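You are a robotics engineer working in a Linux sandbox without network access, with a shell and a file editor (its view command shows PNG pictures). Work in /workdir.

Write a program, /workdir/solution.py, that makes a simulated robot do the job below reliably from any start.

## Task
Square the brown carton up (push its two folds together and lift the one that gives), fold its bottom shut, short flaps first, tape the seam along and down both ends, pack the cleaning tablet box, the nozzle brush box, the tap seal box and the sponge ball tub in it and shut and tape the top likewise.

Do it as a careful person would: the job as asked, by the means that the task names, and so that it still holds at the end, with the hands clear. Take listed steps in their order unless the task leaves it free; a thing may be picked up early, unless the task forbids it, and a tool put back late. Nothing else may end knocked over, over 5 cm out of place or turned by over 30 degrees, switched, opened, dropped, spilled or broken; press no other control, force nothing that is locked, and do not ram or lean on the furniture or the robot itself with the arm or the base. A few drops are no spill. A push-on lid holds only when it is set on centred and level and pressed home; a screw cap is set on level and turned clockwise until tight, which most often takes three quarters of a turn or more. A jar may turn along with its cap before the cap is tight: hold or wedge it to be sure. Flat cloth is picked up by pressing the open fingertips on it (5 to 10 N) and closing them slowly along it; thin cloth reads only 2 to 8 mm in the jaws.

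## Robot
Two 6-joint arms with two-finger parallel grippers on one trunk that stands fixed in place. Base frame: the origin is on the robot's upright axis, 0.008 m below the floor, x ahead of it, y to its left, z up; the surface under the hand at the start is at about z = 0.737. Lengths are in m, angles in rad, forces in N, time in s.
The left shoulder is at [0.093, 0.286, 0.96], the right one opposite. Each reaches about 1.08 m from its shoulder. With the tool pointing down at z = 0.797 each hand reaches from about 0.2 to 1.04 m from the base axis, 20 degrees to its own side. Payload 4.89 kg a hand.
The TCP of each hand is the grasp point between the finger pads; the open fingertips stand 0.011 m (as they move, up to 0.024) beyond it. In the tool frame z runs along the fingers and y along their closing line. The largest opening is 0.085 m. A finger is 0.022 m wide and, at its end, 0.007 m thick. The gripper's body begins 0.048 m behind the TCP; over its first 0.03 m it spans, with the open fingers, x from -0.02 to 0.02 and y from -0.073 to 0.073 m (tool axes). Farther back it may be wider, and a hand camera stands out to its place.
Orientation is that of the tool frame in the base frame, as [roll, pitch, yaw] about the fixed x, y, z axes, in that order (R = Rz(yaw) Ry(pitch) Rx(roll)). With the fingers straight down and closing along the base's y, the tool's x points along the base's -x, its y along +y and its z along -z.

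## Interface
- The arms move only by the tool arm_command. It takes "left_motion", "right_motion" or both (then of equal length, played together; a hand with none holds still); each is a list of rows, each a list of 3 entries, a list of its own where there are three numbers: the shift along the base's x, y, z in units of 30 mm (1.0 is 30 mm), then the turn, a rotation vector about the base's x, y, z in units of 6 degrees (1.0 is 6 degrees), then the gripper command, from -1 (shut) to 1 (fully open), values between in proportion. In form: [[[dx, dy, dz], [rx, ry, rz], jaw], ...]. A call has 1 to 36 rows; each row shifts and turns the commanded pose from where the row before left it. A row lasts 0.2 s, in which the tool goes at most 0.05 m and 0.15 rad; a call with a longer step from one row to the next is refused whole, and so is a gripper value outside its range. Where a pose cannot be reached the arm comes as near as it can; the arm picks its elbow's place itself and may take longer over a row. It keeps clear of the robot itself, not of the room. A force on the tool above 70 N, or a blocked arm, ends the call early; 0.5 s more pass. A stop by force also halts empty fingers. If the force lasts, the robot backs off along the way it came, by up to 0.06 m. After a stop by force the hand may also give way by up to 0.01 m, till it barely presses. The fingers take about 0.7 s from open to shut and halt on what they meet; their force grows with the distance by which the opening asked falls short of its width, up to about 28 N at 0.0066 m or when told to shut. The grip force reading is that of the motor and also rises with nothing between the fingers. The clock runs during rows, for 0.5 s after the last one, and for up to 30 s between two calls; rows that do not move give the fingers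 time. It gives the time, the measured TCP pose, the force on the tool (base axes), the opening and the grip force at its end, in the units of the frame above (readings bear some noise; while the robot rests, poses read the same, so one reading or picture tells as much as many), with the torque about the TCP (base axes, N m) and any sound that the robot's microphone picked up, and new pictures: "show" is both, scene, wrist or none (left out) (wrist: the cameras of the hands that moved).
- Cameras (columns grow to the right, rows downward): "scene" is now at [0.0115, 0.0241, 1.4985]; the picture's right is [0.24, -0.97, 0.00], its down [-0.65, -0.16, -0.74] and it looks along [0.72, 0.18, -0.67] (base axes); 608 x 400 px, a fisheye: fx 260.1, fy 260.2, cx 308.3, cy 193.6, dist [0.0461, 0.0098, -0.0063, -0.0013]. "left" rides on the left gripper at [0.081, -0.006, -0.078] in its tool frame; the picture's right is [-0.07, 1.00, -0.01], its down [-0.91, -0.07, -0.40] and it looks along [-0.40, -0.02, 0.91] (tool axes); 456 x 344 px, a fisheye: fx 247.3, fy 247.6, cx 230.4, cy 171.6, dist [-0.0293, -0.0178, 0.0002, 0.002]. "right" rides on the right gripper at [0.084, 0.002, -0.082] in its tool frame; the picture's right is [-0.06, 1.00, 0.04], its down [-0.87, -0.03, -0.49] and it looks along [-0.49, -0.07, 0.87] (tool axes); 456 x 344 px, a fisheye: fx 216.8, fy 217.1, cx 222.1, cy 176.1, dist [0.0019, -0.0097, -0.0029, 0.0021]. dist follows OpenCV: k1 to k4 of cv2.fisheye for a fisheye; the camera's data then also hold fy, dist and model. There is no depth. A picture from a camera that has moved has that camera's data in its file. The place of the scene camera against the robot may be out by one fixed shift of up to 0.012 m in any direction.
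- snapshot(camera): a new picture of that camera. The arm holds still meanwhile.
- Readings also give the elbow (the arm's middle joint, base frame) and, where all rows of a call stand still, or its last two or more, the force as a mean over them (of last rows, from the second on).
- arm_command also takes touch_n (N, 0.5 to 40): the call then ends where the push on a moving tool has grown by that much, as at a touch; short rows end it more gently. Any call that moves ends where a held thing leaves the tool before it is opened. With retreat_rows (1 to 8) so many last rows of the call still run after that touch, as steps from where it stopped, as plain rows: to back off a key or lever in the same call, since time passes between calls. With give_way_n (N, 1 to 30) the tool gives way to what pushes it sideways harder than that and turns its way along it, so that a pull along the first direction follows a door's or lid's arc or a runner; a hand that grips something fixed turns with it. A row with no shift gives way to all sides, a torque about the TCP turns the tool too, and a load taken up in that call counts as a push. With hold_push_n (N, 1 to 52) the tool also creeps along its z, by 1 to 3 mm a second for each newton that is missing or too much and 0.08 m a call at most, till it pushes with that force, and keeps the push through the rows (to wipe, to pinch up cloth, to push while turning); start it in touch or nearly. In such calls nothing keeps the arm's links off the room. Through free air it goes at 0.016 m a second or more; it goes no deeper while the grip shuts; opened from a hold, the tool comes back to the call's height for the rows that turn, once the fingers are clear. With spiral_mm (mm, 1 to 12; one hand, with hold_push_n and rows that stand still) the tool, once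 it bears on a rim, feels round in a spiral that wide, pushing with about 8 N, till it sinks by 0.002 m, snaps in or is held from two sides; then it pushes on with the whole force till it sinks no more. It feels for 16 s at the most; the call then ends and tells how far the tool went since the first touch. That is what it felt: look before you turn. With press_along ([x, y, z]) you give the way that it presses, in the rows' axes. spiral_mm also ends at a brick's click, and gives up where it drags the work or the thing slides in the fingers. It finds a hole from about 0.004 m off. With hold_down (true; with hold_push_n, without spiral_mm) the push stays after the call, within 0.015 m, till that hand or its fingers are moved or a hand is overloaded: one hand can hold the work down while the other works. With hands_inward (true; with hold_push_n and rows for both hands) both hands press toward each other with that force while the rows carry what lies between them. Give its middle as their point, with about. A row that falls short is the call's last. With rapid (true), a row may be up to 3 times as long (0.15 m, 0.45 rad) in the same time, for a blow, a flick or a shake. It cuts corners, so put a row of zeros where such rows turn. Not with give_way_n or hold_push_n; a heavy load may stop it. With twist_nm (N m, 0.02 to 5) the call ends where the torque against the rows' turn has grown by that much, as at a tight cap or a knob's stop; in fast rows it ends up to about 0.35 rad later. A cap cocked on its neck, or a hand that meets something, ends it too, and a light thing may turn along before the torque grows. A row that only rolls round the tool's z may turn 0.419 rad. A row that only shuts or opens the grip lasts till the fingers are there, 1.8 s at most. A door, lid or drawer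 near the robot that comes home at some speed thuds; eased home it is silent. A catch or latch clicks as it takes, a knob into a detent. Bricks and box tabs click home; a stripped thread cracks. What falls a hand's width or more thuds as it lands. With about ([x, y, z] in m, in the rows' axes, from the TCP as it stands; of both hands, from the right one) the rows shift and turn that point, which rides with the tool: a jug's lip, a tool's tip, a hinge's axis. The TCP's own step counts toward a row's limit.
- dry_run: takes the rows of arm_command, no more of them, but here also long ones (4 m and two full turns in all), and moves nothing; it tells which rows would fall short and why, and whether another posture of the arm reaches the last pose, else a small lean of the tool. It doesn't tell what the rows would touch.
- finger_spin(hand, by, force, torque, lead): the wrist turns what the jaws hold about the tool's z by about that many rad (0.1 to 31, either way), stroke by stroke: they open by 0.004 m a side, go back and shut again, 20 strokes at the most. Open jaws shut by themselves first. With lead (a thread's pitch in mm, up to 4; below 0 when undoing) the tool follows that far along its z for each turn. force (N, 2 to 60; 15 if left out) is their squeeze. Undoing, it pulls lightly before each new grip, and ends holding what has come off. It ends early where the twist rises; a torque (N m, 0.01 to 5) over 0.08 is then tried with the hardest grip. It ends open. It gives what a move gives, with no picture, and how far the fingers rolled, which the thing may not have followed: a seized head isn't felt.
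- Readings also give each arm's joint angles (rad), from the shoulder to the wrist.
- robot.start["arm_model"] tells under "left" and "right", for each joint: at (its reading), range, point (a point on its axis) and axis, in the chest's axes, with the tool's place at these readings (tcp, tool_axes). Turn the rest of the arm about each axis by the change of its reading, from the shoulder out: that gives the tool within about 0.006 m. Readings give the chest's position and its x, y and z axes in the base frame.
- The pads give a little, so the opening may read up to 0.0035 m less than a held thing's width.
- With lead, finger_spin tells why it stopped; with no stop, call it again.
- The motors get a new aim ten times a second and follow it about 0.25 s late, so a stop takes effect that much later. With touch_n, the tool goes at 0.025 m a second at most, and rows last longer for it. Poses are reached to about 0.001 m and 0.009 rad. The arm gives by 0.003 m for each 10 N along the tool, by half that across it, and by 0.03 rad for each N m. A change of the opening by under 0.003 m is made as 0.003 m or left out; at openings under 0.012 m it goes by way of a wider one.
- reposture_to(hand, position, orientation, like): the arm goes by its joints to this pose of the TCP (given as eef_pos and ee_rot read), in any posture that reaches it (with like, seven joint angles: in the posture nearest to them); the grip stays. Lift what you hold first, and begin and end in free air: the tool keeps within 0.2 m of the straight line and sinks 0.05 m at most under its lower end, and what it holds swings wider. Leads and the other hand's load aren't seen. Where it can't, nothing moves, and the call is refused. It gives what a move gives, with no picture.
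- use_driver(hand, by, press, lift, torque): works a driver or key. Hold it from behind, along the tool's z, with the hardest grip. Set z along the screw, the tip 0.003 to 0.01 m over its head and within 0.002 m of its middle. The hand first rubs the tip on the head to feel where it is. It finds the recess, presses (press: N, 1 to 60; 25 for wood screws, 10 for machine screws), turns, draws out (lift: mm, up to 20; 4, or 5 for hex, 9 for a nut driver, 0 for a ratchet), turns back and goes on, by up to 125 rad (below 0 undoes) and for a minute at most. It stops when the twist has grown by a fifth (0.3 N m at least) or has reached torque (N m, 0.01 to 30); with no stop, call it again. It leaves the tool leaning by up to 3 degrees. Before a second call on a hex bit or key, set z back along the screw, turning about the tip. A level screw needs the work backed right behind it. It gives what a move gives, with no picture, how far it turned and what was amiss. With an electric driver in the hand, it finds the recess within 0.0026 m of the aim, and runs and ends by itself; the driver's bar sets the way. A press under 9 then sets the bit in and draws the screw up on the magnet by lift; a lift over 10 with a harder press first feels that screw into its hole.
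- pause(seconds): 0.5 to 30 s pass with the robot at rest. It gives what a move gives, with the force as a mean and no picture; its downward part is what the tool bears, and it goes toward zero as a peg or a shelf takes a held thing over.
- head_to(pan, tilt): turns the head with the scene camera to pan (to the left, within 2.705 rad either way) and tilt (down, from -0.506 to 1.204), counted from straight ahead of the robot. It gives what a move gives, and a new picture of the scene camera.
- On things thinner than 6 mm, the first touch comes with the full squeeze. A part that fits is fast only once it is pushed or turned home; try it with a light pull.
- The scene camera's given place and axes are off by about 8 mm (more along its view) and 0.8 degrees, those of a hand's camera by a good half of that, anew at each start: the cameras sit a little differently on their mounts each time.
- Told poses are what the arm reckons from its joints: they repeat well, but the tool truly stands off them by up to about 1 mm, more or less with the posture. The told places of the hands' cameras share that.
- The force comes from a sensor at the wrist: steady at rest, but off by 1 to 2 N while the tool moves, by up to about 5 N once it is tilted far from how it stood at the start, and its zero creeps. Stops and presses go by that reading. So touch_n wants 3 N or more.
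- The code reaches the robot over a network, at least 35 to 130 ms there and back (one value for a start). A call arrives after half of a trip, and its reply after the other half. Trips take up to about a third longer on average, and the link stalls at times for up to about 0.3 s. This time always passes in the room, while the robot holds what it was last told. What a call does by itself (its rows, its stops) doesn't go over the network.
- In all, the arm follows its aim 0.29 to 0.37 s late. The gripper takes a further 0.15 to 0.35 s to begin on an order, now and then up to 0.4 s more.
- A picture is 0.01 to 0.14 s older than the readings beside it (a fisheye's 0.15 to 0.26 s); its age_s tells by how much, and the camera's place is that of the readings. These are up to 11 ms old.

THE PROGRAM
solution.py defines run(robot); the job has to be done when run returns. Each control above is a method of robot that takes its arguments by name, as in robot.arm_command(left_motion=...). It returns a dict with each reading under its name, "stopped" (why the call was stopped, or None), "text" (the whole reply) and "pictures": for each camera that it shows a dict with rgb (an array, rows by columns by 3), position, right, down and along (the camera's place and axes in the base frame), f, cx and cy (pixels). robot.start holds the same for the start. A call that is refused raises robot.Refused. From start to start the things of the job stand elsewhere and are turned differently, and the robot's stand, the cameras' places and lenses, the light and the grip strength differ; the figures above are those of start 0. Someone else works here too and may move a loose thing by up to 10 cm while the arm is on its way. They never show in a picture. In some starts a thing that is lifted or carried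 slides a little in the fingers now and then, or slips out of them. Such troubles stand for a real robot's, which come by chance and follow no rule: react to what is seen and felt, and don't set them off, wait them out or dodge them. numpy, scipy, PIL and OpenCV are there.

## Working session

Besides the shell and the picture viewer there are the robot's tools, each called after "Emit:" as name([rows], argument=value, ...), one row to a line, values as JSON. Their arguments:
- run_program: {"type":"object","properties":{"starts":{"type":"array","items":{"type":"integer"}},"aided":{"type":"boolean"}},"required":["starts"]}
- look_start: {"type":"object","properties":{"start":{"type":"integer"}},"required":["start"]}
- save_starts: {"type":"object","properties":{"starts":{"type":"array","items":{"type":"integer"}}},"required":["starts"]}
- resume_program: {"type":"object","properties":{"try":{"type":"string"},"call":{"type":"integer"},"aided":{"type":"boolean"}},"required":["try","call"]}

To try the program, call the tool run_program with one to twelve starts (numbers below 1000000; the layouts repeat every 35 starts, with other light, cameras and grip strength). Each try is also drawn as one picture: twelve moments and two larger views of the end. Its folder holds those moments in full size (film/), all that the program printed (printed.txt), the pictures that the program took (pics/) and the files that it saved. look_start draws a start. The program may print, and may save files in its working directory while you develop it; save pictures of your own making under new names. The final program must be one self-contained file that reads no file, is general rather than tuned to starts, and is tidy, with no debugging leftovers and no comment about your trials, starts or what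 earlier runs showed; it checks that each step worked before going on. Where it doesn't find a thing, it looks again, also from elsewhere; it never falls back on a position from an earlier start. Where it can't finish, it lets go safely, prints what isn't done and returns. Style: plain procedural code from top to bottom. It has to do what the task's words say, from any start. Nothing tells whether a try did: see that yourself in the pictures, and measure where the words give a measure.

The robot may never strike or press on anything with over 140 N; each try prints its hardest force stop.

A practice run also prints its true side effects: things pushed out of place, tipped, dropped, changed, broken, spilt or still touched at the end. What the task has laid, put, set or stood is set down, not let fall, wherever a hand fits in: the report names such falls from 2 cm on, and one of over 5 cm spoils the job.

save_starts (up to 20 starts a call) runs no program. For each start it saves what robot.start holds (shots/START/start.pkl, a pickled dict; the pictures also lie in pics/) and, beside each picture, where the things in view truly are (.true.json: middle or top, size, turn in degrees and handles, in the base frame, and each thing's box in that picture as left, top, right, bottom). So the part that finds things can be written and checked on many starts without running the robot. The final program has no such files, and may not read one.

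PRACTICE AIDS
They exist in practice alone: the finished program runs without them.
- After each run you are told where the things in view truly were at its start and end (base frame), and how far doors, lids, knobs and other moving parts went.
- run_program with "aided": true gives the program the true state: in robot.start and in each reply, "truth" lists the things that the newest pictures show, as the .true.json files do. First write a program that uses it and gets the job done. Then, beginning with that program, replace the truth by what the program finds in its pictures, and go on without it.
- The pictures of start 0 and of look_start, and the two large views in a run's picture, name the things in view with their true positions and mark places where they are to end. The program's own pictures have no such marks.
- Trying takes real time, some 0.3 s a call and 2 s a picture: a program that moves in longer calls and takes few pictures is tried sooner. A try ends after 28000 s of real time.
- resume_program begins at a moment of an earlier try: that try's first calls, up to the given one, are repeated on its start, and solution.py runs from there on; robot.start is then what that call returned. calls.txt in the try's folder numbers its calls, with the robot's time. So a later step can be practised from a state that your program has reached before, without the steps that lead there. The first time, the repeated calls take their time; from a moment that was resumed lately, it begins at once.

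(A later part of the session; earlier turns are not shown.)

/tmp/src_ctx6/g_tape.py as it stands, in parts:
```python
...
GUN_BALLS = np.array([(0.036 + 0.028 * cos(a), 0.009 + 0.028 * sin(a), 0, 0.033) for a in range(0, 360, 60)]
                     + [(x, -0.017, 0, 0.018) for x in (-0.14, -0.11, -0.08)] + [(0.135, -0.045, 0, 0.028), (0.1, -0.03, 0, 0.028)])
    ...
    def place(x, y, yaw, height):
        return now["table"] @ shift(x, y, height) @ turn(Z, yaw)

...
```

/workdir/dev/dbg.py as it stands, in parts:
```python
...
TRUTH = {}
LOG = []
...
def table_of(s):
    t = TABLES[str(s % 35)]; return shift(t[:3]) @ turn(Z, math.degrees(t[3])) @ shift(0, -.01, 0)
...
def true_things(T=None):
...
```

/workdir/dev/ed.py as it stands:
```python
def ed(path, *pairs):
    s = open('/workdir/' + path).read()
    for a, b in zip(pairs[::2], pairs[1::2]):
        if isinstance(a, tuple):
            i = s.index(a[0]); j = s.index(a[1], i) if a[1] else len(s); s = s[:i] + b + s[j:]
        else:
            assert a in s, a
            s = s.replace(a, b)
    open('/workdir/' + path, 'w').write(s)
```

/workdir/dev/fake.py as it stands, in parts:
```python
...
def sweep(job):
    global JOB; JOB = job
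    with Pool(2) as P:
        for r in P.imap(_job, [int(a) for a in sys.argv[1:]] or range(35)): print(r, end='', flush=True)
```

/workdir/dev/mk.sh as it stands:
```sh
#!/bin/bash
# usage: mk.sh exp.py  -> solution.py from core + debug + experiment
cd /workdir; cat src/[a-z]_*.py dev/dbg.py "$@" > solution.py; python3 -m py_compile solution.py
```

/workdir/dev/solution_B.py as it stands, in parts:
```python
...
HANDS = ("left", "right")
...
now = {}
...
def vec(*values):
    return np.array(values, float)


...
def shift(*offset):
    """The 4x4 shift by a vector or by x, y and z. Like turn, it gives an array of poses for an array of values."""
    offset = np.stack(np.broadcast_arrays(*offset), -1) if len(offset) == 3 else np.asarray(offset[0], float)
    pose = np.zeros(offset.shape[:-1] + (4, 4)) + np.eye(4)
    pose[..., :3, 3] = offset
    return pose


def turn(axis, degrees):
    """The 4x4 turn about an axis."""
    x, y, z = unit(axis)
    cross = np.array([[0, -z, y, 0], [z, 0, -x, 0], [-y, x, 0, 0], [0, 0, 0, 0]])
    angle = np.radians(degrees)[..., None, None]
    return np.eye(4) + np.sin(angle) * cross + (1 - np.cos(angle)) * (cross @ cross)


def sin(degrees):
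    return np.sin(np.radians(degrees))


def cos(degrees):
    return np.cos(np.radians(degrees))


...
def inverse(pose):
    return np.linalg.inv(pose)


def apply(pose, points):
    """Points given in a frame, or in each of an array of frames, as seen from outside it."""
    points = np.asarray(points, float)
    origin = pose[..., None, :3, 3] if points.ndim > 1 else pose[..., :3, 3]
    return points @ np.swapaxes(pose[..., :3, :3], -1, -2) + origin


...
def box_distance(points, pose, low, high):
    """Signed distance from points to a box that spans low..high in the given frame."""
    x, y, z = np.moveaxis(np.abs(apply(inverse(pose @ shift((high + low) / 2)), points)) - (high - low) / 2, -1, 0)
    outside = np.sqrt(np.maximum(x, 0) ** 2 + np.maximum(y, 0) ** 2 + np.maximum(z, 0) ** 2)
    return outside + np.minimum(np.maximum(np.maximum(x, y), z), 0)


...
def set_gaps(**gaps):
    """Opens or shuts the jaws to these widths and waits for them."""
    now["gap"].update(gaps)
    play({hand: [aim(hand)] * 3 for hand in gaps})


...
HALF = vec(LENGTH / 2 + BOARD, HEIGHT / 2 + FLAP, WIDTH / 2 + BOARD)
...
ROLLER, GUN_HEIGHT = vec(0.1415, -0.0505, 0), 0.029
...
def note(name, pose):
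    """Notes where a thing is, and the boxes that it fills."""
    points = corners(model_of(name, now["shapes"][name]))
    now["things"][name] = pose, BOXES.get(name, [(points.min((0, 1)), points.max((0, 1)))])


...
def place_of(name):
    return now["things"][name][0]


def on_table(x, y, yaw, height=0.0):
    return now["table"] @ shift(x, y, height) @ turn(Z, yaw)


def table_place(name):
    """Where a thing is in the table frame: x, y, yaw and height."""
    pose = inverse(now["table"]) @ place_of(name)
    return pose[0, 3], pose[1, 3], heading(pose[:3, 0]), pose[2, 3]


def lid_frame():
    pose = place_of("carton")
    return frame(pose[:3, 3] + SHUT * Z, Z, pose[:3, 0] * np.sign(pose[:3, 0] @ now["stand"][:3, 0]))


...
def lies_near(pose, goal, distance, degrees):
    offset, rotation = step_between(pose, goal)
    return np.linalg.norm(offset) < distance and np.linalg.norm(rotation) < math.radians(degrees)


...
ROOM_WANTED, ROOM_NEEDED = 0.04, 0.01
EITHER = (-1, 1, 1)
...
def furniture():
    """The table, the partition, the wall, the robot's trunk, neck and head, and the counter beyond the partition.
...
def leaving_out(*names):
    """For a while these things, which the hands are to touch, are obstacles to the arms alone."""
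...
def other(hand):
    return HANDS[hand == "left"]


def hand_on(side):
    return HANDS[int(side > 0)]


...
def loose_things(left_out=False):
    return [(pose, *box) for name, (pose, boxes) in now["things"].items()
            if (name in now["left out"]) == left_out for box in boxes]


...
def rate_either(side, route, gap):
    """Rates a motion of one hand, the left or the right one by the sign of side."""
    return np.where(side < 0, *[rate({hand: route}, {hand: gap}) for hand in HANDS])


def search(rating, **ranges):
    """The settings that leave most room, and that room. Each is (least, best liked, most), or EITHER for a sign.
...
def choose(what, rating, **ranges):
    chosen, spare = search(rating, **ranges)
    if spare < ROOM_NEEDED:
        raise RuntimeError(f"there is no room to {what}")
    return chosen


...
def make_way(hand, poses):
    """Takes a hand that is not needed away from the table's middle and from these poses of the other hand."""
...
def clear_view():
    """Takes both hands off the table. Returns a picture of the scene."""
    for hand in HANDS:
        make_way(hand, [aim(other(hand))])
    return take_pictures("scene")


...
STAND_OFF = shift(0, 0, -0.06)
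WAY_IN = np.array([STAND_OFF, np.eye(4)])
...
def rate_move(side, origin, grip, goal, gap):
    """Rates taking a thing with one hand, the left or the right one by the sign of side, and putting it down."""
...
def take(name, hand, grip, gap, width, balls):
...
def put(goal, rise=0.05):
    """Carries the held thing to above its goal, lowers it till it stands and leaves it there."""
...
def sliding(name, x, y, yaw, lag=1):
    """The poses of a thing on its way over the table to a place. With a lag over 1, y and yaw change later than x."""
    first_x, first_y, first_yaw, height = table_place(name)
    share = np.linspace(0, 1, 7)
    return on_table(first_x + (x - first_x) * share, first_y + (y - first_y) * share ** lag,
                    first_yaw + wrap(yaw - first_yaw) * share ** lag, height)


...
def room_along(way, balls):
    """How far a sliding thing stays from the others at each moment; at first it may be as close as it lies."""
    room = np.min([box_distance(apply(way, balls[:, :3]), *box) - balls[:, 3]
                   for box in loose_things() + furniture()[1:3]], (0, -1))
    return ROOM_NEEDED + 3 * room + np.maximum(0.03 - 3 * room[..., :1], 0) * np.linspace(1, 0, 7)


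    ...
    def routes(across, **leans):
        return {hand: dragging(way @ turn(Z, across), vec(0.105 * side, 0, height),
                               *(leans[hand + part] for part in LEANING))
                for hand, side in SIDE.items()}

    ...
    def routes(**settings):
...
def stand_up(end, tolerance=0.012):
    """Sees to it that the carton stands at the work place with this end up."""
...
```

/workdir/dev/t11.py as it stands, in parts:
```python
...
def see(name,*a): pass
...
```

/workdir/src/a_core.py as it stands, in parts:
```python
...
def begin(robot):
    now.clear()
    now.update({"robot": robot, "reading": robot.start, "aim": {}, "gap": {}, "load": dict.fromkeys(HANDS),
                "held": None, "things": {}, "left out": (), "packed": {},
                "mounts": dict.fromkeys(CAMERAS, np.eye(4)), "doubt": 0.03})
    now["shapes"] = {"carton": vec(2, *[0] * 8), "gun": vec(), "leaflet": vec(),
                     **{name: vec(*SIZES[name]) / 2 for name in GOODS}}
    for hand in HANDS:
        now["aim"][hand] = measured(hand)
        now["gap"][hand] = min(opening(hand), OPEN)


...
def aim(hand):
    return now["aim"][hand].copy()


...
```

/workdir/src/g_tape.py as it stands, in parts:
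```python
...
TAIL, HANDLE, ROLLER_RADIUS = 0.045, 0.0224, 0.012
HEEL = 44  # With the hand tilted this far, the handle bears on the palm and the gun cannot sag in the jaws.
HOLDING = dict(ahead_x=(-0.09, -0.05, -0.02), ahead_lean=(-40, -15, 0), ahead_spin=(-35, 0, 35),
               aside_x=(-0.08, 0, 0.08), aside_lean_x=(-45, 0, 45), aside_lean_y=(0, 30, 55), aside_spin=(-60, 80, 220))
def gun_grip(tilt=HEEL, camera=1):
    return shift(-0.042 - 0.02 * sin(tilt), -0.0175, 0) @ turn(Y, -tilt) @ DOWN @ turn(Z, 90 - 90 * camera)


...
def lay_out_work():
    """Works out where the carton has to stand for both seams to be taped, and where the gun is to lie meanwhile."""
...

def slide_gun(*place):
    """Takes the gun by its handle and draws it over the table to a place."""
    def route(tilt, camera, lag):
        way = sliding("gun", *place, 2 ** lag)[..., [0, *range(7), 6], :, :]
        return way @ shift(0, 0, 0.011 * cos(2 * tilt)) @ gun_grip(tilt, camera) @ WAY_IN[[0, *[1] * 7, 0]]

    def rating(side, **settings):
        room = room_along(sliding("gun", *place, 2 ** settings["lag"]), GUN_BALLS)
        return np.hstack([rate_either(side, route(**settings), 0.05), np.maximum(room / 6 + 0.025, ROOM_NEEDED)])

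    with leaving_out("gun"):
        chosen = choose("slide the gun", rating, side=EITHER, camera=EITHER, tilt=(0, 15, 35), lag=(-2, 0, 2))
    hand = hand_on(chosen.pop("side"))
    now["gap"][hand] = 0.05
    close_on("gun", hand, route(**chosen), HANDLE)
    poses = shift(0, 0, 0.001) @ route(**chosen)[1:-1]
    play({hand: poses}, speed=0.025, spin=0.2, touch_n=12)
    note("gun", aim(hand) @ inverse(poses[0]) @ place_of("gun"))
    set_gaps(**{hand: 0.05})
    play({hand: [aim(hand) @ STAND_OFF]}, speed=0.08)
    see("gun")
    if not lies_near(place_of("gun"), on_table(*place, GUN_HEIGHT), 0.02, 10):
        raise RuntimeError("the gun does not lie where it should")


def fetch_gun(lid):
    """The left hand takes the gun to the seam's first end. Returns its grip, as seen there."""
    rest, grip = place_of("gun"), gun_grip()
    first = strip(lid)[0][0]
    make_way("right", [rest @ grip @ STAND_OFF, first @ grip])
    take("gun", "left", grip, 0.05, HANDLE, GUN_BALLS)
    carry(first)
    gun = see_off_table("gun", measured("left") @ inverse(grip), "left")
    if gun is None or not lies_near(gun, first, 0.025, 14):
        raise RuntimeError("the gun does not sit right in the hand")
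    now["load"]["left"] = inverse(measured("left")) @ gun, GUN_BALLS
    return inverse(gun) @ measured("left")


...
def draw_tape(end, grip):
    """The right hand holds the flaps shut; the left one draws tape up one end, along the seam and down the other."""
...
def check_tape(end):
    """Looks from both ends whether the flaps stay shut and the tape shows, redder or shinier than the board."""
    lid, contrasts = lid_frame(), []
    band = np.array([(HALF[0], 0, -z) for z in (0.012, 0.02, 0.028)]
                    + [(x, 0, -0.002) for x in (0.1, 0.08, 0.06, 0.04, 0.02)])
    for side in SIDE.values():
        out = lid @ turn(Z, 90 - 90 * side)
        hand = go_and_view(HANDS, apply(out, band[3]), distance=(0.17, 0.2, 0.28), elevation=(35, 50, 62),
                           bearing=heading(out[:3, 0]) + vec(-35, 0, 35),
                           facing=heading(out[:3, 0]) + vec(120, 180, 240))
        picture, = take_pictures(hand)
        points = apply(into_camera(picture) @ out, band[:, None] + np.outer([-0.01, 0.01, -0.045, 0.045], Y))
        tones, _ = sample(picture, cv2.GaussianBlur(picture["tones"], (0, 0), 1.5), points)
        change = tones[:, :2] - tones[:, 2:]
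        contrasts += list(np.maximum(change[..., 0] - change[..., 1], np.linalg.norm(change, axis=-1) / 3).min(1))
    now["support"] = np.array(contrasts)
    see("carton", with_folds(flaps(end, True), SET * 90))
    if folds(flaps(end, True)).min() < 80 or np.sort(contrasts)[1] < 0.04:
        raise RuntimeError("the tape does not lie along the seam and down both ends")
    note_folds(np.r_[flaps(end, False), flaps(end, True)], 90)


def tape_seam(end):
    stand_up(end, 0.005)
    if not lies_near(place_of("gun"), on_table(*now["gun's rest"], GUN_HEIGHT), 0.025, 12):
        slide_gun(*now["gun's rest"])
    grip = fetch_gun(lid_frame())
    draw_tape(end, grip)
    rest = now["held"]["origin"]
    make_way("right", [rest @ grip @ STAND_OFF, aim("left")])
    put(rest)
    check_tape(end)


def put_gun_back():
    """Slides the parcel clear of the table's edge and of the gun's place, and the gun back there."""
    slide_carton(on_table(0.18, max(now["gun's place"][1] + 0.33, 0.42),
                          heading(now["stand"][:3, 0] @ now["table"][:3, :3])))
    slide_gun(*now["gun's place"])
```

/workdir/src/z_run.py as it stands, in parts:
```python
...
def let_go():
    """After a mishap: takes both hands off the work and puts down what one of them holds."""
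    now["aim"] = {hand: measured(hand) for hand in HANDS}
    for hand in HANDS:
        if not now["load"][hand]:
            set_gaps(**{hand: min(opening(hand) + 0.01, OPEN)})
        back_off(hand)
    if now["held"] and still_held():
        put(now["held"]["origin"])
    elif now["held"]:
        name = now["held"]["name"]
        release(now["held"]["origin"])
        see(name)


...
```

```bash
cd /workdir; rm -rf dev/bak2; cp -r src dev/bak2; python3 - <<'E'
exec(open('dev/ed.py').read())
ed('src/g_tape.py',
('def slide_gun(','    now["gap"][hand] = 0.05\n    close_on'),'''def gun_route(place, tilt, camera, lag):
    """The hand's route down to the gun's handle, along with it to a place and up again."""
    way = sliding("gun", *place, 2 ** lag)[..., [0, *range(7), 6], :, :]
    return way @ shift(0, 0, 0.011 * cos(2 * tilt)) @ gun_grip(tilt, camera) @ WAY_IN[[0, *[1] * 7, 0]]


def rate_gun_route(place, side, **settings):
    room = room_along(sliding("gun", *place, 2 ** settings["lag"]), GUN_BALLS)
    return np.hstack([rate_either(side, gun_route(place, **settings), 0.05), np.maximum(room / 6 + 0.025, ROOM_NEEDED)])


def slide_gun(*place):
    """Takes the gun by its handle and draws it over the table to a place."""
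    with leaving_out("gun"):
        chosen = choose("slide the gun", lambda **settings: rate_gun_route(place, **settings), **BY_HANDLE)
    hand = hand_on(chosen.pop("side"))
''',
'route(**chosen)','gun_route(place, **chosen)',
'HOLDING = dict','BY_HANDLE = dict(side=EITHER, camera=EITHER, tilt=(0, 15, 35), lag=(-2, 0, 2))\nHOLDING = dict',
'def fetch_gun(','''def retrieve_gun(rest):
    """Carries a gun that has strayed back to its rest. If no hand has room for that, it is slid and turned first."""
    def rate_carrying(gun, carrier):
        return rate_move(carrier, gun, gun_grip(HEEL + 0 * carrier), rest, 0.05)

    def rate_place(x, y, yaw, carrier, **settings):
        return np.hstack([rate_gun_route((x, y, yaw), **settings), room_along(sliding("gun", x, y, yaw), GUN_BALLS),
                          rate_carrying(on_table(x, y, yaw, GUN_HEIGHT), carrier)])

    with leaving_out("gun"):
        chosen, spare = search(lambda carrier: rate_carrying(place_of("gun"), carrier), carrier=EITHER)
    if spare < ROOM_NEEDED:
        x, y, yaw, _ = table_place("gun")
        with leaving_out("gun"):
            chosen = choose("take the gun", rate_place, x=(0.08, x, 0.4), y=(0.1, y, 0.7), yaw=yaw + vec(-170, 0, 170),
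                            carrier=EITHER, **BY_HANDLE)
        slide_gun(chosen["x"], chosen["y"], chosen["yaw"])
    hand = hand_on(chosen["carrier"])
    make_way(other(hand), np.array([place_of("gun"), rest]) @ gun_grip() @ STAND_OFF)
    take("gun", hand, gun_grip(), 0.05, HANDLE, GUN_BALLS)
    put(rest)
    see("gun")


def fetch_gun(''')
E
cat > dev/t13.py <<'E'
exec(open('/workdir/dev/t11.py').read().split('def job')[0])
QUIET=-1
import copy
def job(robot,T,s):
    global find_table,find,find_leaflet
    TT=true_things(T); now['things']={}; now['table']=table_of(s); now['doubt']=0
    L=T.get('carton leaflet'); note('leaflet',shift(*L['centre'][:2],now['table'][2,3])@turn(Z,L['yaw']+90)@shift(-.098,0,0) if L else on_table(.47,.42,0))
    for name in (*GOODS,'gun'):
        if name in GOODS: now['shapes'][name]=TT[name][1][0][1]
        note(name,TT[name][0])
    lay_out_work(); clear_view()
    now['shapes']['carton']=vec(90,90,90,90,90,0,0,0,0); note('carton',now['stand']@shift(0,0,HALF[1])@turn(X,-90))
    rest=on_table(*now["gun's rest"],GUN_HEIGHT); r=np.random.default_rng(s); done=0
    while done<int(os.environ.get('K',4)):
        p=(r.uniform(.05,.42),r.uniform(.08,.65),r.uniform(-180,180)); G=on_table(*p,GUN_HEIGHT); now['things'].pop('gun',0); now['held']=None; now['load']=dict.fromkeys(HANDS)
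        if min((box_distance(apply(G,GUN_BALLS[:,:3]),*b)-GUN_BALLS[:,3]).min() for b in loose_things()+furniture()[1:3])<-.003: continue
        done+=1; note('gun',G); LOG.clear(); t=time.time()
        try: clear_view(); retrieve_gun(rest); m='ok'
        except RuntimeError as e: m='FAIL %s'%e
        print('  ',np.round(p,2),m,[(w.split()[0][:9],int(v*1000)) for w,v in LOG if 'make' not in w],'%.0fs'%(time.time()-t))
    LOG.clear()
sweep(job)
E
export OMP_NUM_THREADS=1 OPENBLAS_NUM_THREADS=1; cat dev/off.py; timeout 560 python3 dev/t13.py 0 4 8 12 16 20 24 28
```

```text
import glob
for f in sorted(glob.glob('/workdir/src/[a-z]_*.py')) + ['/workdir/dev/dbg.py']: exec(compile(open(f).read(), f, 'exec'))
import json
def load_pic(f):
    p = json.load(open(f[:-4] + '.json')); p = {k: np.array(v) if isinstance(v, list) else v for k, v in p.items()}; p['rgb'] = cv2.imread(f)[..., ::-1].copy(); return p
 0  (40s)
   [  0.06   0.54 148.59] ok [('retrieve_', 23)] 1s
   [ 0.27  0.5  15.7 ] ok [('retrieve_', -82), ('retrieve_', 25), ('slide_gun', 33)] 4s
   [  0.32   0.38 -68.31] ok [('retrieve_', 25)] 2s
   [ 0.26  0.25 61.92] ok [('retrieve_', 0), ('retrieve_', 37), ('slide_gun', 37)] 4s
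 4  (38s)
   [  0.35   0.18 133.79] FAIL there is no room to take the gun [('retrieve_', -103), ('retrieve_', -73)] 7s
   [  0.4    0.28 -99.44] ok [('retrieve_', -34), ('retrieve_', 13), ('slide_gun', 13)] 10s
   [ 0.23  0.47 -8.63] FAIL there is no room to take the gun [('retrieve_', -78), ('retrieve_', -73)] 7s
   [ 0.38  0.3  86.21] FAIL there is no room to take the gun [('retrieve_', -101), ('retrieve_', -37)] 7s
 8  (46s)
   [  0.27   0.45 148.09] ok [('retrieve_', -88), ('retrieve_', 25), ('slide_gun', 40)] 4s
   [   0.27    0.21 -131.76] ok [('retrieve_', -61), ('retrieve_', 40), ('slide_gun', 40)] 6s
   [  0.22   0.49 132.13] ok [('retrieve_', 11)] 2s
   [  0.42   0.15 -44.99] ok [('retrieve_', 1), ('retrieve_', 31), ('slide_gun', 31)] 4s
12  (28s)
   [  0.3    0.15 142.67] FAIL there is no room to take the gun [('retrieve_', -102), ('retrieve_', -5)] 7s
   [ 0.37  0.08 14.93] FAIL there is no room to take the gun [('retrieve_', -12), ('retrieve_', -4)] 7s
   [   0.37    0.31 -101.02] ok [('retrieve_', -133), ('retrieve_', 25), ('slide_gun', 25)] 4s
   [  0.11   0.52 149.23] ok [('retrieve_', -21), ('retrieve_', 32), ('slide_gun', 35)] 3s
16  (29s)
   [ 0.35  0.19 70.42] FAIL there is no room to take the gun [('retrieve_', -36), ('retrieve_', -37)] 7s
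   [  0.35   0.16 170.82] FAIL there is no room to take the gun [('retrieve_', -102), ('retrieve_', -75)] 7s
   [ 0.31  0.44 53.65] ok [('retrieve_', -39), ('retrieve_', 32), ('slide_gun', 32)] 4s
   [  0.3    0.28 -65.13] ok [('retrieve_', -98), ('retrieve_', 25), ('slide_gun', 25)] 5s
20  (23s)
   [   0.16    0.12 -161.07] ok [('retrieve_', -52), ('retrieve_', 40), ('slide_gun', 40)] 3s
   [  0.17   0.13 -11.54] ok [('retrieve_', 45)] 1s
   [ 0.34  0.18 88.67] FAIL there is no room to take the gun [('retrieve_', -98), ('retrieve_', -49)] 7s
   [  0.35   0.14 -24.9 ] ok [('retrieve_', -9), ('retrieve_', 32), ('slide_gun', 32)] 6s
24  (16s)
   [  0.35   0.49 -32.43] ok [('retrieve_', 38)] 0s
   [  0.39   0.42 -69.32] ok [('retrieve_', 34)] 1s
   [ 0.38  0.26 81.49] FAIL there is no room to take the gun [('retrieve_', -46), ('retrieve_', -25)] 7s
   [  0.35   0.19 -84.64] ok [('retrieve_', 38)] 1s
28  (35s)
   [  0.06   0.11 -61.41] ok [('retrieve_', 47)] 1s
   [  0.34   0.27 114.51] ok [('retrieve_', -97), ('retrieve_', 10), ('slide_gun', 10)] 10s
   [  0.35   0.12 166.53] FAIL there is no room to take the gun [('retrieve_', -117), ('retrieve_', -44)] 7s
   [0.18 0.18 7.11] ok [('retrieve_', 42)] 1s
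```

```bash
cd /workdir; python3 - <<'E'
exec(open('dev/ed.py').read())
ed('src/g_tape.py','0.02 * sin(tilt)','0.02 * sin(abs(tilt))','tilt=(0, 15, 35)','tilt=(-35, 15, 35)',
('def rate_gun_route','def slide_gun'),'''def rate_gun_route(place, side, tilt, camera, lag):
    """With the hand leaning over the roll, its camera has to be on top."""
    room = room_along(sliding("gun", *place, 2 ** lag), GUN_BALLS)
    return np.hstack([rate_either(side, gun_route(place, tilt, camera, lag), 0.05), (tilt > 0) | (camera < 0),
                      np.maximum(room / 6 + 0.025, ROOM_NEEDED)])


''')
E
export OMP_NUM_THREADS=1 OPENBLAS_NUM_THREADS=1; sed -i 's/^QUIET=-1/QUIET=float(os.environ.get("Q",-1))/' dev/t13.py; Q=.01 timeout 560 python3 dev/t13.py 4 12 16 20 24 28 | grep -v 'plan retrieve_gun .*/6 carri' | cut -c1-200
```

```text
 4  (38s)
  plan retrieve_gun  0.008@1/30 x=0.21 y=0.10 yaw=-0.82 carri=1 side=-1 camer=-1 tilt=-21 lag=0.02 | 0l.things=0.008@1 0l.reach=0.011@1
   [  0.35   0.18 133.79] FAIL there is no room to take the gun [('retrieve_', -103), ('retrieve_', 7)] 7s
   [  0.4    0.28 -99.44] ok [('retrieve_', -34), ('retrieve_', 13), ('slide_gun', 13)] 10s
  plan retrieve_gun  -0.057@1/30 x=0.25 y=0.55 yaw=-24 carri=1 side=1 camer=1 tilt=-35 lag=-2 | 0l.things=-0.057@1 1r.things=-0.057@1
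   [ 0.23  0.47 -8.63] FAIL there is no room to take the gun [('retrieve_', -78), ('retrieve_', -56)] 7s
  plan retrieve_gun  0.008@23/30 x=0.24 y=0.18 yaw=73 carri=-1 side=1 camer=-1 tilt=-35 lag=2 | 1r.room=0.009@1
   [ 0.38  0.3  86.21] FAIL there is no room to take the gun [('retrieve_', -101), ('retrieve_', 7)] 7s
12  (28s)
   [  0.3    0.15 142.67] ok [('retrieve_', -102), ('retrieve_', 32), ('slide_gun', 32)] 5s
  plan retrieve_gun  -0.005@0/30 x=0.28 y=0.16 yaw=17 carri=1 side=-1 camer=1 tilt=2 lag=-1 | 0l.room=-0.005@0 0l.reach=-0.003@0
   [ 0.37  0.08 14.93] FAIL there is no room to take the gun [('retrieve_', -12), ('retrieve_', -4)] 7s
   [   0.37    0.31 -101.02] ok [('retrieve_', -133), ('retrieve_', 25), ('slide_gun', 25)] 5s
   [  0.11   0.52 149.23] ok [('retrieve_', -21), ('retrieve_', 31), ('slide_gun', 34)] 3s
16  (27s)
  plan retrieve_gun  -0.038@1/30 x=0.14 y=0.12 yaw=17 carri=1 side=-1 camer=1 tilt=35 lag=-0.74 | 0l.reach=-0.038@1
   [ 0.35  0.19 70.42] FAIL there is no room to take the gun [('retrieve_', -36), ('retrieve_', -37)] 7s
  plan retrieve_gun  -0.013@1/30 x=0.21 y=0.16 yaw=30 carri=1 side=-1 camer=1 tilt=-22 lag=-0.07 | 0l.things=-0.013@1 0l.reach=-0.012@1
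   [  0.35   0.16 170.82] FAIL there is no room to take the gun [('retrieve_', -102), ('retrieve_', -12)] 7s
   [ 0.31  0.44 53.65] ok [('retrieve_', -39), ('retrieve_', 32), ('slide_gun', 32)] 3s
   [  0.3    0.28 -65.13] ok [('retrieve_', -98), ('retrieve_', 31), ('slide_gun', 31)] 3s
20  (20s)
   [   0.16    0.12 -161.07] ok [('retrieve_', -52), ('retrieve_', 36), ('slide_gun', 36)] 3s
   [  0.17   0.13 -11.54] ok [('retrieve_', 45)] 1s
  plan retrieve_gun  -0.024@1/30 x=0.26 y=0.25 yaw=78 carri=-1 side=1 camer=1 tilt=-35 lag=-0.71 | 1r.room=-0.024@1
   [ 0.34  0.18 88.67] FAIL there is no room to take the gun [('retrieve_', -98), ('retrieve_', -23)] 7s
   [  0.35   0.14 -24.9 ] ok [('retrieve_', -9), ('retrieve_', 33), ('slide_gun', 33)] 3s
24  (16s)
   [  0.35   0.49 -32.43] ok [('retrieve_', 38)] 0s
   [  0.39   0.42 -69.32] ok [('retrieve_', 34)] 1s
  plan retrieve_gun  -0.026@0/30 x=0.23 y=0.17 yaw=35 carri=1 side=-1 camer=1 tilt=5 lag=0.39 | 0l.reach=-0.026@0
   [ 0.38  0.26 81.49] FAIL there is no room to take the gun [('retrieve_', -46), ('retrieve_', -25)] 7s
   [  0.35   0.19 -84.64] ok [('retrieve_', 38)] 1s
28  (25s)
   [  0.06   0.11 -61.41] ok [('retrieve_', 47)] 1s
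   [  0.34   0.27 114.51] ok [('retrieve_', -97), ('retrieve_', 40), ('slide_gun', 40)] 4s
   [  0.35   0.12 166.53] ok [('retrieve_', -117), ('retrieve_', 33), ('slide_gun', 34)] 3s
   [0.18 0.18 7.11] ok [('retrieve_', 42)] 1s
```

```bash
cd /workdir; python3 - <<'E'
exec(open('dev/ed.py').read())
ed('src/g_tape.py','0.02 * sin(abs(tilt))','0.02 * sin(tilt)','tilt=(-35, 15, 35)','tilt=(0, 15, 35)',
('def rate_gun_route','def slide_gun'),'''def rate_gun_route(place, side, **settings):
    room = room_along(sliding("gun", *place, 2 ** settings["lag"]), GUN_BALLS)
    return np.hstack([rate_either(side, gun_route(place, **settings), 0.05), np.maximum(room / 6 + 0.025, ROOM_NEEDED)])


''',
('def tape_seam','def put_gun_back'),'''def tape_seam(end):
    rest = on_table(*now["gun's rest"], GUN_HEIGHT)
    if np.linalg.norm((place_of("carton") - rest)[:2, 3]) < 0.22:
        stand_up(end)
    if not lies_near(place_of("gun"), rest, 0.025, 12):
        retrieve_gun(rest)
    stand_up(end, 0.005)
    if end not in now["taped"]:
        grip = fetch_gun(lid_frame())
        draw_tape(end, grip)
        now["taped"].add(end)
        make_way("right", [rest @ grip @ STAND_OFF, aim("left")])
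        put(rest)
    check_tape(end)


''',
'''< 0.04:
        raise RuntimeError("the tape does''','''< 0.04:
        now["taped"].remove(end)
        raise RuntimeError("the tape does''')
ed('src/a_core.py','"packed": {},','"packed": {}, "taped": set(),')
ed('src/z_run.py','''        see(name)
''','''        for thing in dict.fromkeys(("carton", name)):
            see(thing)
''')
E
cat src/f_fold.py; sed -n 1,143p src/c_see.py | grep -n 'def '
```

```text
# ---------------------------------------------------------------- folding

# How a folding hand leans along x and along y, at first and at last, and where its camera is.
FOLDING_HAND = {"_x0": (-15, 15, 35), "_x1": (-15, 15, 35), "_y0": (-20, 0, 20), "_y1": (-25, 0, 25),
                "_spin": (-100, 0, 100)}
FOLDING = {"swap": EITHER, **{hand + part: span for hand in HANDS for part, span in FOLDING_HAND.items()}}
SET = 0.58  # The share of a bend that a crease keeps.


def walls(lid, long_top):
    """The carton's four sides as boxes, the long ones up to a height over the lid."""
    half = [vec(HALF[0], BOARD / 2, 0), vec(BOARD / 2, HALF[2], 0)]
    return [(lid @ shift(sign * middle), -size - HEIGHT * Z, size + top * Z) for sign in (1, -1)
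            for middle, size, top in zip((Y * (WIDTH + BOARD) / 2, X * (LENGTH + BOARD) / 2), half, (long_top, 0))]


def folding_routes(lid, long, first, angle, swap, **leans):
    """For two opposite flaps, each hand's way down behind its flap (2 poses), round with it (7) and off it again (3).

    The fingers sweep from the first angle to the other. They slide toward the hinge, pressing the carton down."""
    hinge, depth = (WIDTH / 2, BOARD) if long else (LENGTH / 2, 2 * BOARD)
    way = np.sign(angle)
    angles = np.r_[first, np.linspace(first, angle, 8), 0.75 * angle, 0.45 * angle, 0.45 * angle]
    radius = np.interp(way * angles, [-25, 0, 60], [0.067, 0.063, 0.055])
    off = BOARD * (way > 0) + np.r_[np.zeros(10), 0.006, 0.006]
    heights = np.r_[0.1, (radius * cos(angles))[1:-1], 0.09] - depth
    folded = np.clip(way * angles / 90, 0, 1)
    poses = {}
    for hand, side in SIDE.items():
        out = side * np.asarray(swap)[..., None] * (Y if long else X)
        first_x, last_x, first_y, last_y, spin = (leans[hand + part] for part in FOLDING_HAND)
        pose = fingertips_at(np.eye(4), side * (first_x + (last_x - first_x) * folded),
                             first_y + (last_y - first_y) * folded, spin + 90 - 90 * side)
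        normal = cos(angles)[:, None] * out + np.outer(sin(angles), Z)
        corner = np.abs((normal[..., None, :] @ pose[..., :3, :2])[..., 0, :]) @ FINGERTIPS
        point = (hinge - radius * sin(angles))[:, None] * out + np.outer(heights, Z)
        poses[hand] = lid @ shift(point + way * (off + corner)[..., None] * normal) @ pose
    return poses


def long_flap_near(end, pose):
    return flaps(end, True)[int((inverse(place_of("carton")) @ pose)[2, 3] > 0)]


def fold_pair(end, long, angle, seconds):
    """Bends two opposite flaps at once, so that their pushes cancel, and holds them until the creases have set.

    If one long flap is folded already, it goes first and holds the carton down."""
    lid, way = lid_frame(), np.sign(angle)
    first = way * ((way * folds(flaps(end, long))).min() - 22)
    sides = walls(lid, FLAP - BOARD if not long and folds(flaps(end, True)).max() > -12 else 0)

    def rating(**settings):
        return rate(folding_routes(lid, long, first, angle, **settings), now["gap"], work=sides)

    now["gap"].update(left=0, right=0)
    with leaving_out("carton"):
        chosen = choose("fold the flaps", rating, **FOLDING)
    poses = arrive("carton", folding_routes(lid, long, first, angle, **chosen))
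    for hand, route in poses.items():
        if long and way * folds(long_flap_near(end, route[0])) > way * folds(flaps(end, True)).mean() + 12:
            play({hand: [*route[:9], shift(0, 0, -0.006) @ route[8]]}, speed=0.07)
            route[:9] = aim(hand)
    if play({hand: route[:6] for hand, route in poses.items()}, speed=0.07, touch_n=22):
        play({hand: route[:1] for hand, route in poses.items()}, speed=0.07)
        raise RuntimeError("the flaps are jammed")
    play({hand: route[6:9] for hand, route in poses.items()}, speed=0.07)
    now["robot"].pause(seconds=seconds)
    play({hand: route[9:] for hand, route in poses.items()}, speed=0.07)
    check_folds(flaps(end, long), SET * angle)


def check_folds(which, angle):
    before = now["shapes"]["carton"]
    note_folds(which, angle)
    see("carton", before, *[with_folds(flap, before[flap]) for flap in which])
    if (np.sign(angle) * folds(which)).min() < abs(angle) - 20:
        raise RuntimeError("a flap has not stayed folded")


def fold_bottom():
    """The long flaps only pass over short ones that lie level, so these are bent well into the carton first."""
    stand_up(BOTTOM)
    if folds(flaps(BOTTOM, True)).max() < 25:
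        if folds(flaps(BOTTOM, False)).min() < 30:
            fold_pair(BOTTOM, False, 100, 0.5)
        fold_pair(BOTTOM, False, 154, 14)
    fold_pair(BOTTOM, True, 92, 12)


def fold_long_over_goods():
    """The right hand presses both short flaps down while the left shuts a long one, which then holds for the right."""
    lid, first = lid_frame(), folds(flaps(TOP, True)).min() - 22
    depth = 2 * SHUT - max(map(stack_top, STACK_AT.values()))

    def routes(aside, lean, camera, **settings):
        side = settings["swap"]
        way_down = lid @ shift(0, side * aside, vec(0.1, 0.008 - depth, -depth) + FINGERTIPS[0] * sin(abs(lean)))
        return (fingertips_at(way_down, 0, side * lean, 90 * camera, OPEN),
                *folding_routes(lid, True, first, 99, **settings).values())

    def rating(**settings):
        astride, left, right = routes(**settings)
        hinge = lid @ shift(0, settings["swap"] * HALF[2], 0)
        flared = hinge @ turn(X, -23 * settings["swap"]), -HALF[0] * X, vec(HALF[0], 0, FLAP)
        holding = shift(0, 0, np.r_[0.12, [0] * 8, 0.03, 0.06, 0.09, 0.12]) @ astride[:, 1:2]
        return np.hstack([rate({"left": left[:, [*range(9), 8, 8, 8, 8]], "right": holding},
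                               {"left": 0, "right": OPEN}, work=[flared, *walls(lid, 0)]),
                          rate({"left": left[:, [8] * 9 + [9, 10, 11]], "right": right}, {"left": 0, "right": 0})])

    with leaving_out("carton"):
        chosen = choose("shut the top", rating, aside=(0.03, 0.04, 0.052), lean=(-20, 0, 20), camera=EITHER, **FOLDING)
    astride, left, right = routes(**chosen)
    now["gap"].update(left=0, right=OPEN)
    left, right = arrive("carton", {"left": left, "right": np.concatenate([astride, right])}).values()
    astride, right = right[:3], right[3:]
    if play({"right": astride}, speed=0.06, touch_n=22) or play({"left": left[:6]}, speed=0.07, touch_n=22):
        play({"left": left[:1], "right": astride[:1]}, speed=0.07)
        raise RuntimeError("the flaps are jammed")
    held = long_flap_near(TOP, left[0])
    note_folds([*flaps(TOP, False), held], (88, 88, SET * 80))
    play({"left": left[6:9]}, speed=0.07)
    play({"right": astride[:1]}, speed=0.08)
    note_folds(held, 88)
    now["gap"]["right"] = 0
    travel("right", right[0])
    right = look_again("carton") @ right
    play({"right": right[:9]}, speed=0.07)
    now["robot"].pause(seconds=12)
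    play({"left": left[9:], "right": right[9:]}, speed=0.07)
    note_folds(held, SET * 90)
    check_folds(flaps(TOP, True), SET * 90)


def fold_top():
    stand_up(TOP)
    if folds(flaps(TOP, True)).max() < 25:
        fold_pair(TOP, False, 114, 14)
        fold_long_over_goods()
    else:
        fold_pair(TOP, True, 92, 12)
8:def prepared(camera, picture):
16:def take_pictures(*cameras):
21:def into_camera(picture):
25:def project(picture, points):
37:def sample(picture, image, points):
43:def in_sight(picture, points):
60:def cast(model, rays):
71:def outline(model, scenery, spacing):
88:def edge_clues(picture, models, scenery):
115:def fit(pictures, as_seen, spreads, scenery):
```

```bash
cd /workdir; cat > dev/x52.py <<'E'

LAST=7; QUIET=.015; CARRIES=[0]; _r=np.random.default_rng(); WHICH=1+(_r.random()<.75); SHARE=_r.uniform(.05,.55) if WHICH==2 else _r.uniform(.5,1)
_p3=play
def play(routes,*a,**k):
    if now['held'] and now['held']['name']=='gun' and sys._getframe(2).f_code.co_name=='carry' and sys._getframe(3 if WHICH==1 else 4).f_code.co_name in ('fetch_gun','tape_seam')[WHICH-1] and (WHICH==1 or now['taped']) and not CARRIES[0]:
        CARRIES[0]=1; (h,r),=routes.items(); _p3({h:r[:1+int(SHARE*len(r))]},*a,**k); set_gaps(**{h:.06}); set_gaps(**{h:0}); print('DROP',WHICH,round(SHARE,2),apply(inverse(now['table']),aim(h)[:3,3]))
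        raise RuntimeError('dropped')
    return _p3(routes,*a,**k)
_rg=retrieve_gun
def retrieve_gun(rest):
    print('gun at',np.round(table_place('gun'),2),'tilt',TRUTH['red tape gun'].get('tilt'),'carton',np.round(table_place('carton'),2)); _rg(rest)
E
dev/mk.sh dev/hy.py dev/x52.py; export OMP_NUM_THREADS=1 OPENBLAS_NUM_THREADS=1; SEED=2 timeout 500 python3 dev/t11.py 0 34 | cut -c1-200 | grep -v 'plan pack'
```

```text
 0 40 39 34 40 32 40 33 40 40 15 40 31 22 38 40 38 38 40 37 40 40 40 28 40 18 40 39 35 34 40 40 40 36 40 40 33 40 19 39 19 40 40 40 40 25 40 21 40 40 36 34 39 40 40 40 40 (103s)
  [224] model: ['arms 0.007'] draw_tape 177
34 40 40 32 33 40 32 40 33 40 40 37 40 40 3 35 40 35 35 40 30 40 40 39 28 40 37 40 39 39 40 40 40 40 38 40 40 34 40 -48 38 -48 40 39 40 40 20 40 37 40 39 39 40 39 40 40 40 40 (91s)
  plan plan  0.003@11/20 side=1 twist=-1 camer=1 sway=10 roll=1 about=1 along=0.00 slant=30 | 4l.room=0.003@11
```

```bash
cd /workdir; sed -n 175,178p src/g_tape.py
```

```text
    travel("right", shift(0, 0, 0.03) @ aside)
    play({"right": [shift(0, 0, -0.008) @ aside]}, speed=0.05)
    play({"left": along @ grip}, speed=0.05)
    play({"left": cut @ grip}, speed=0.05, spin=0.25)
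```

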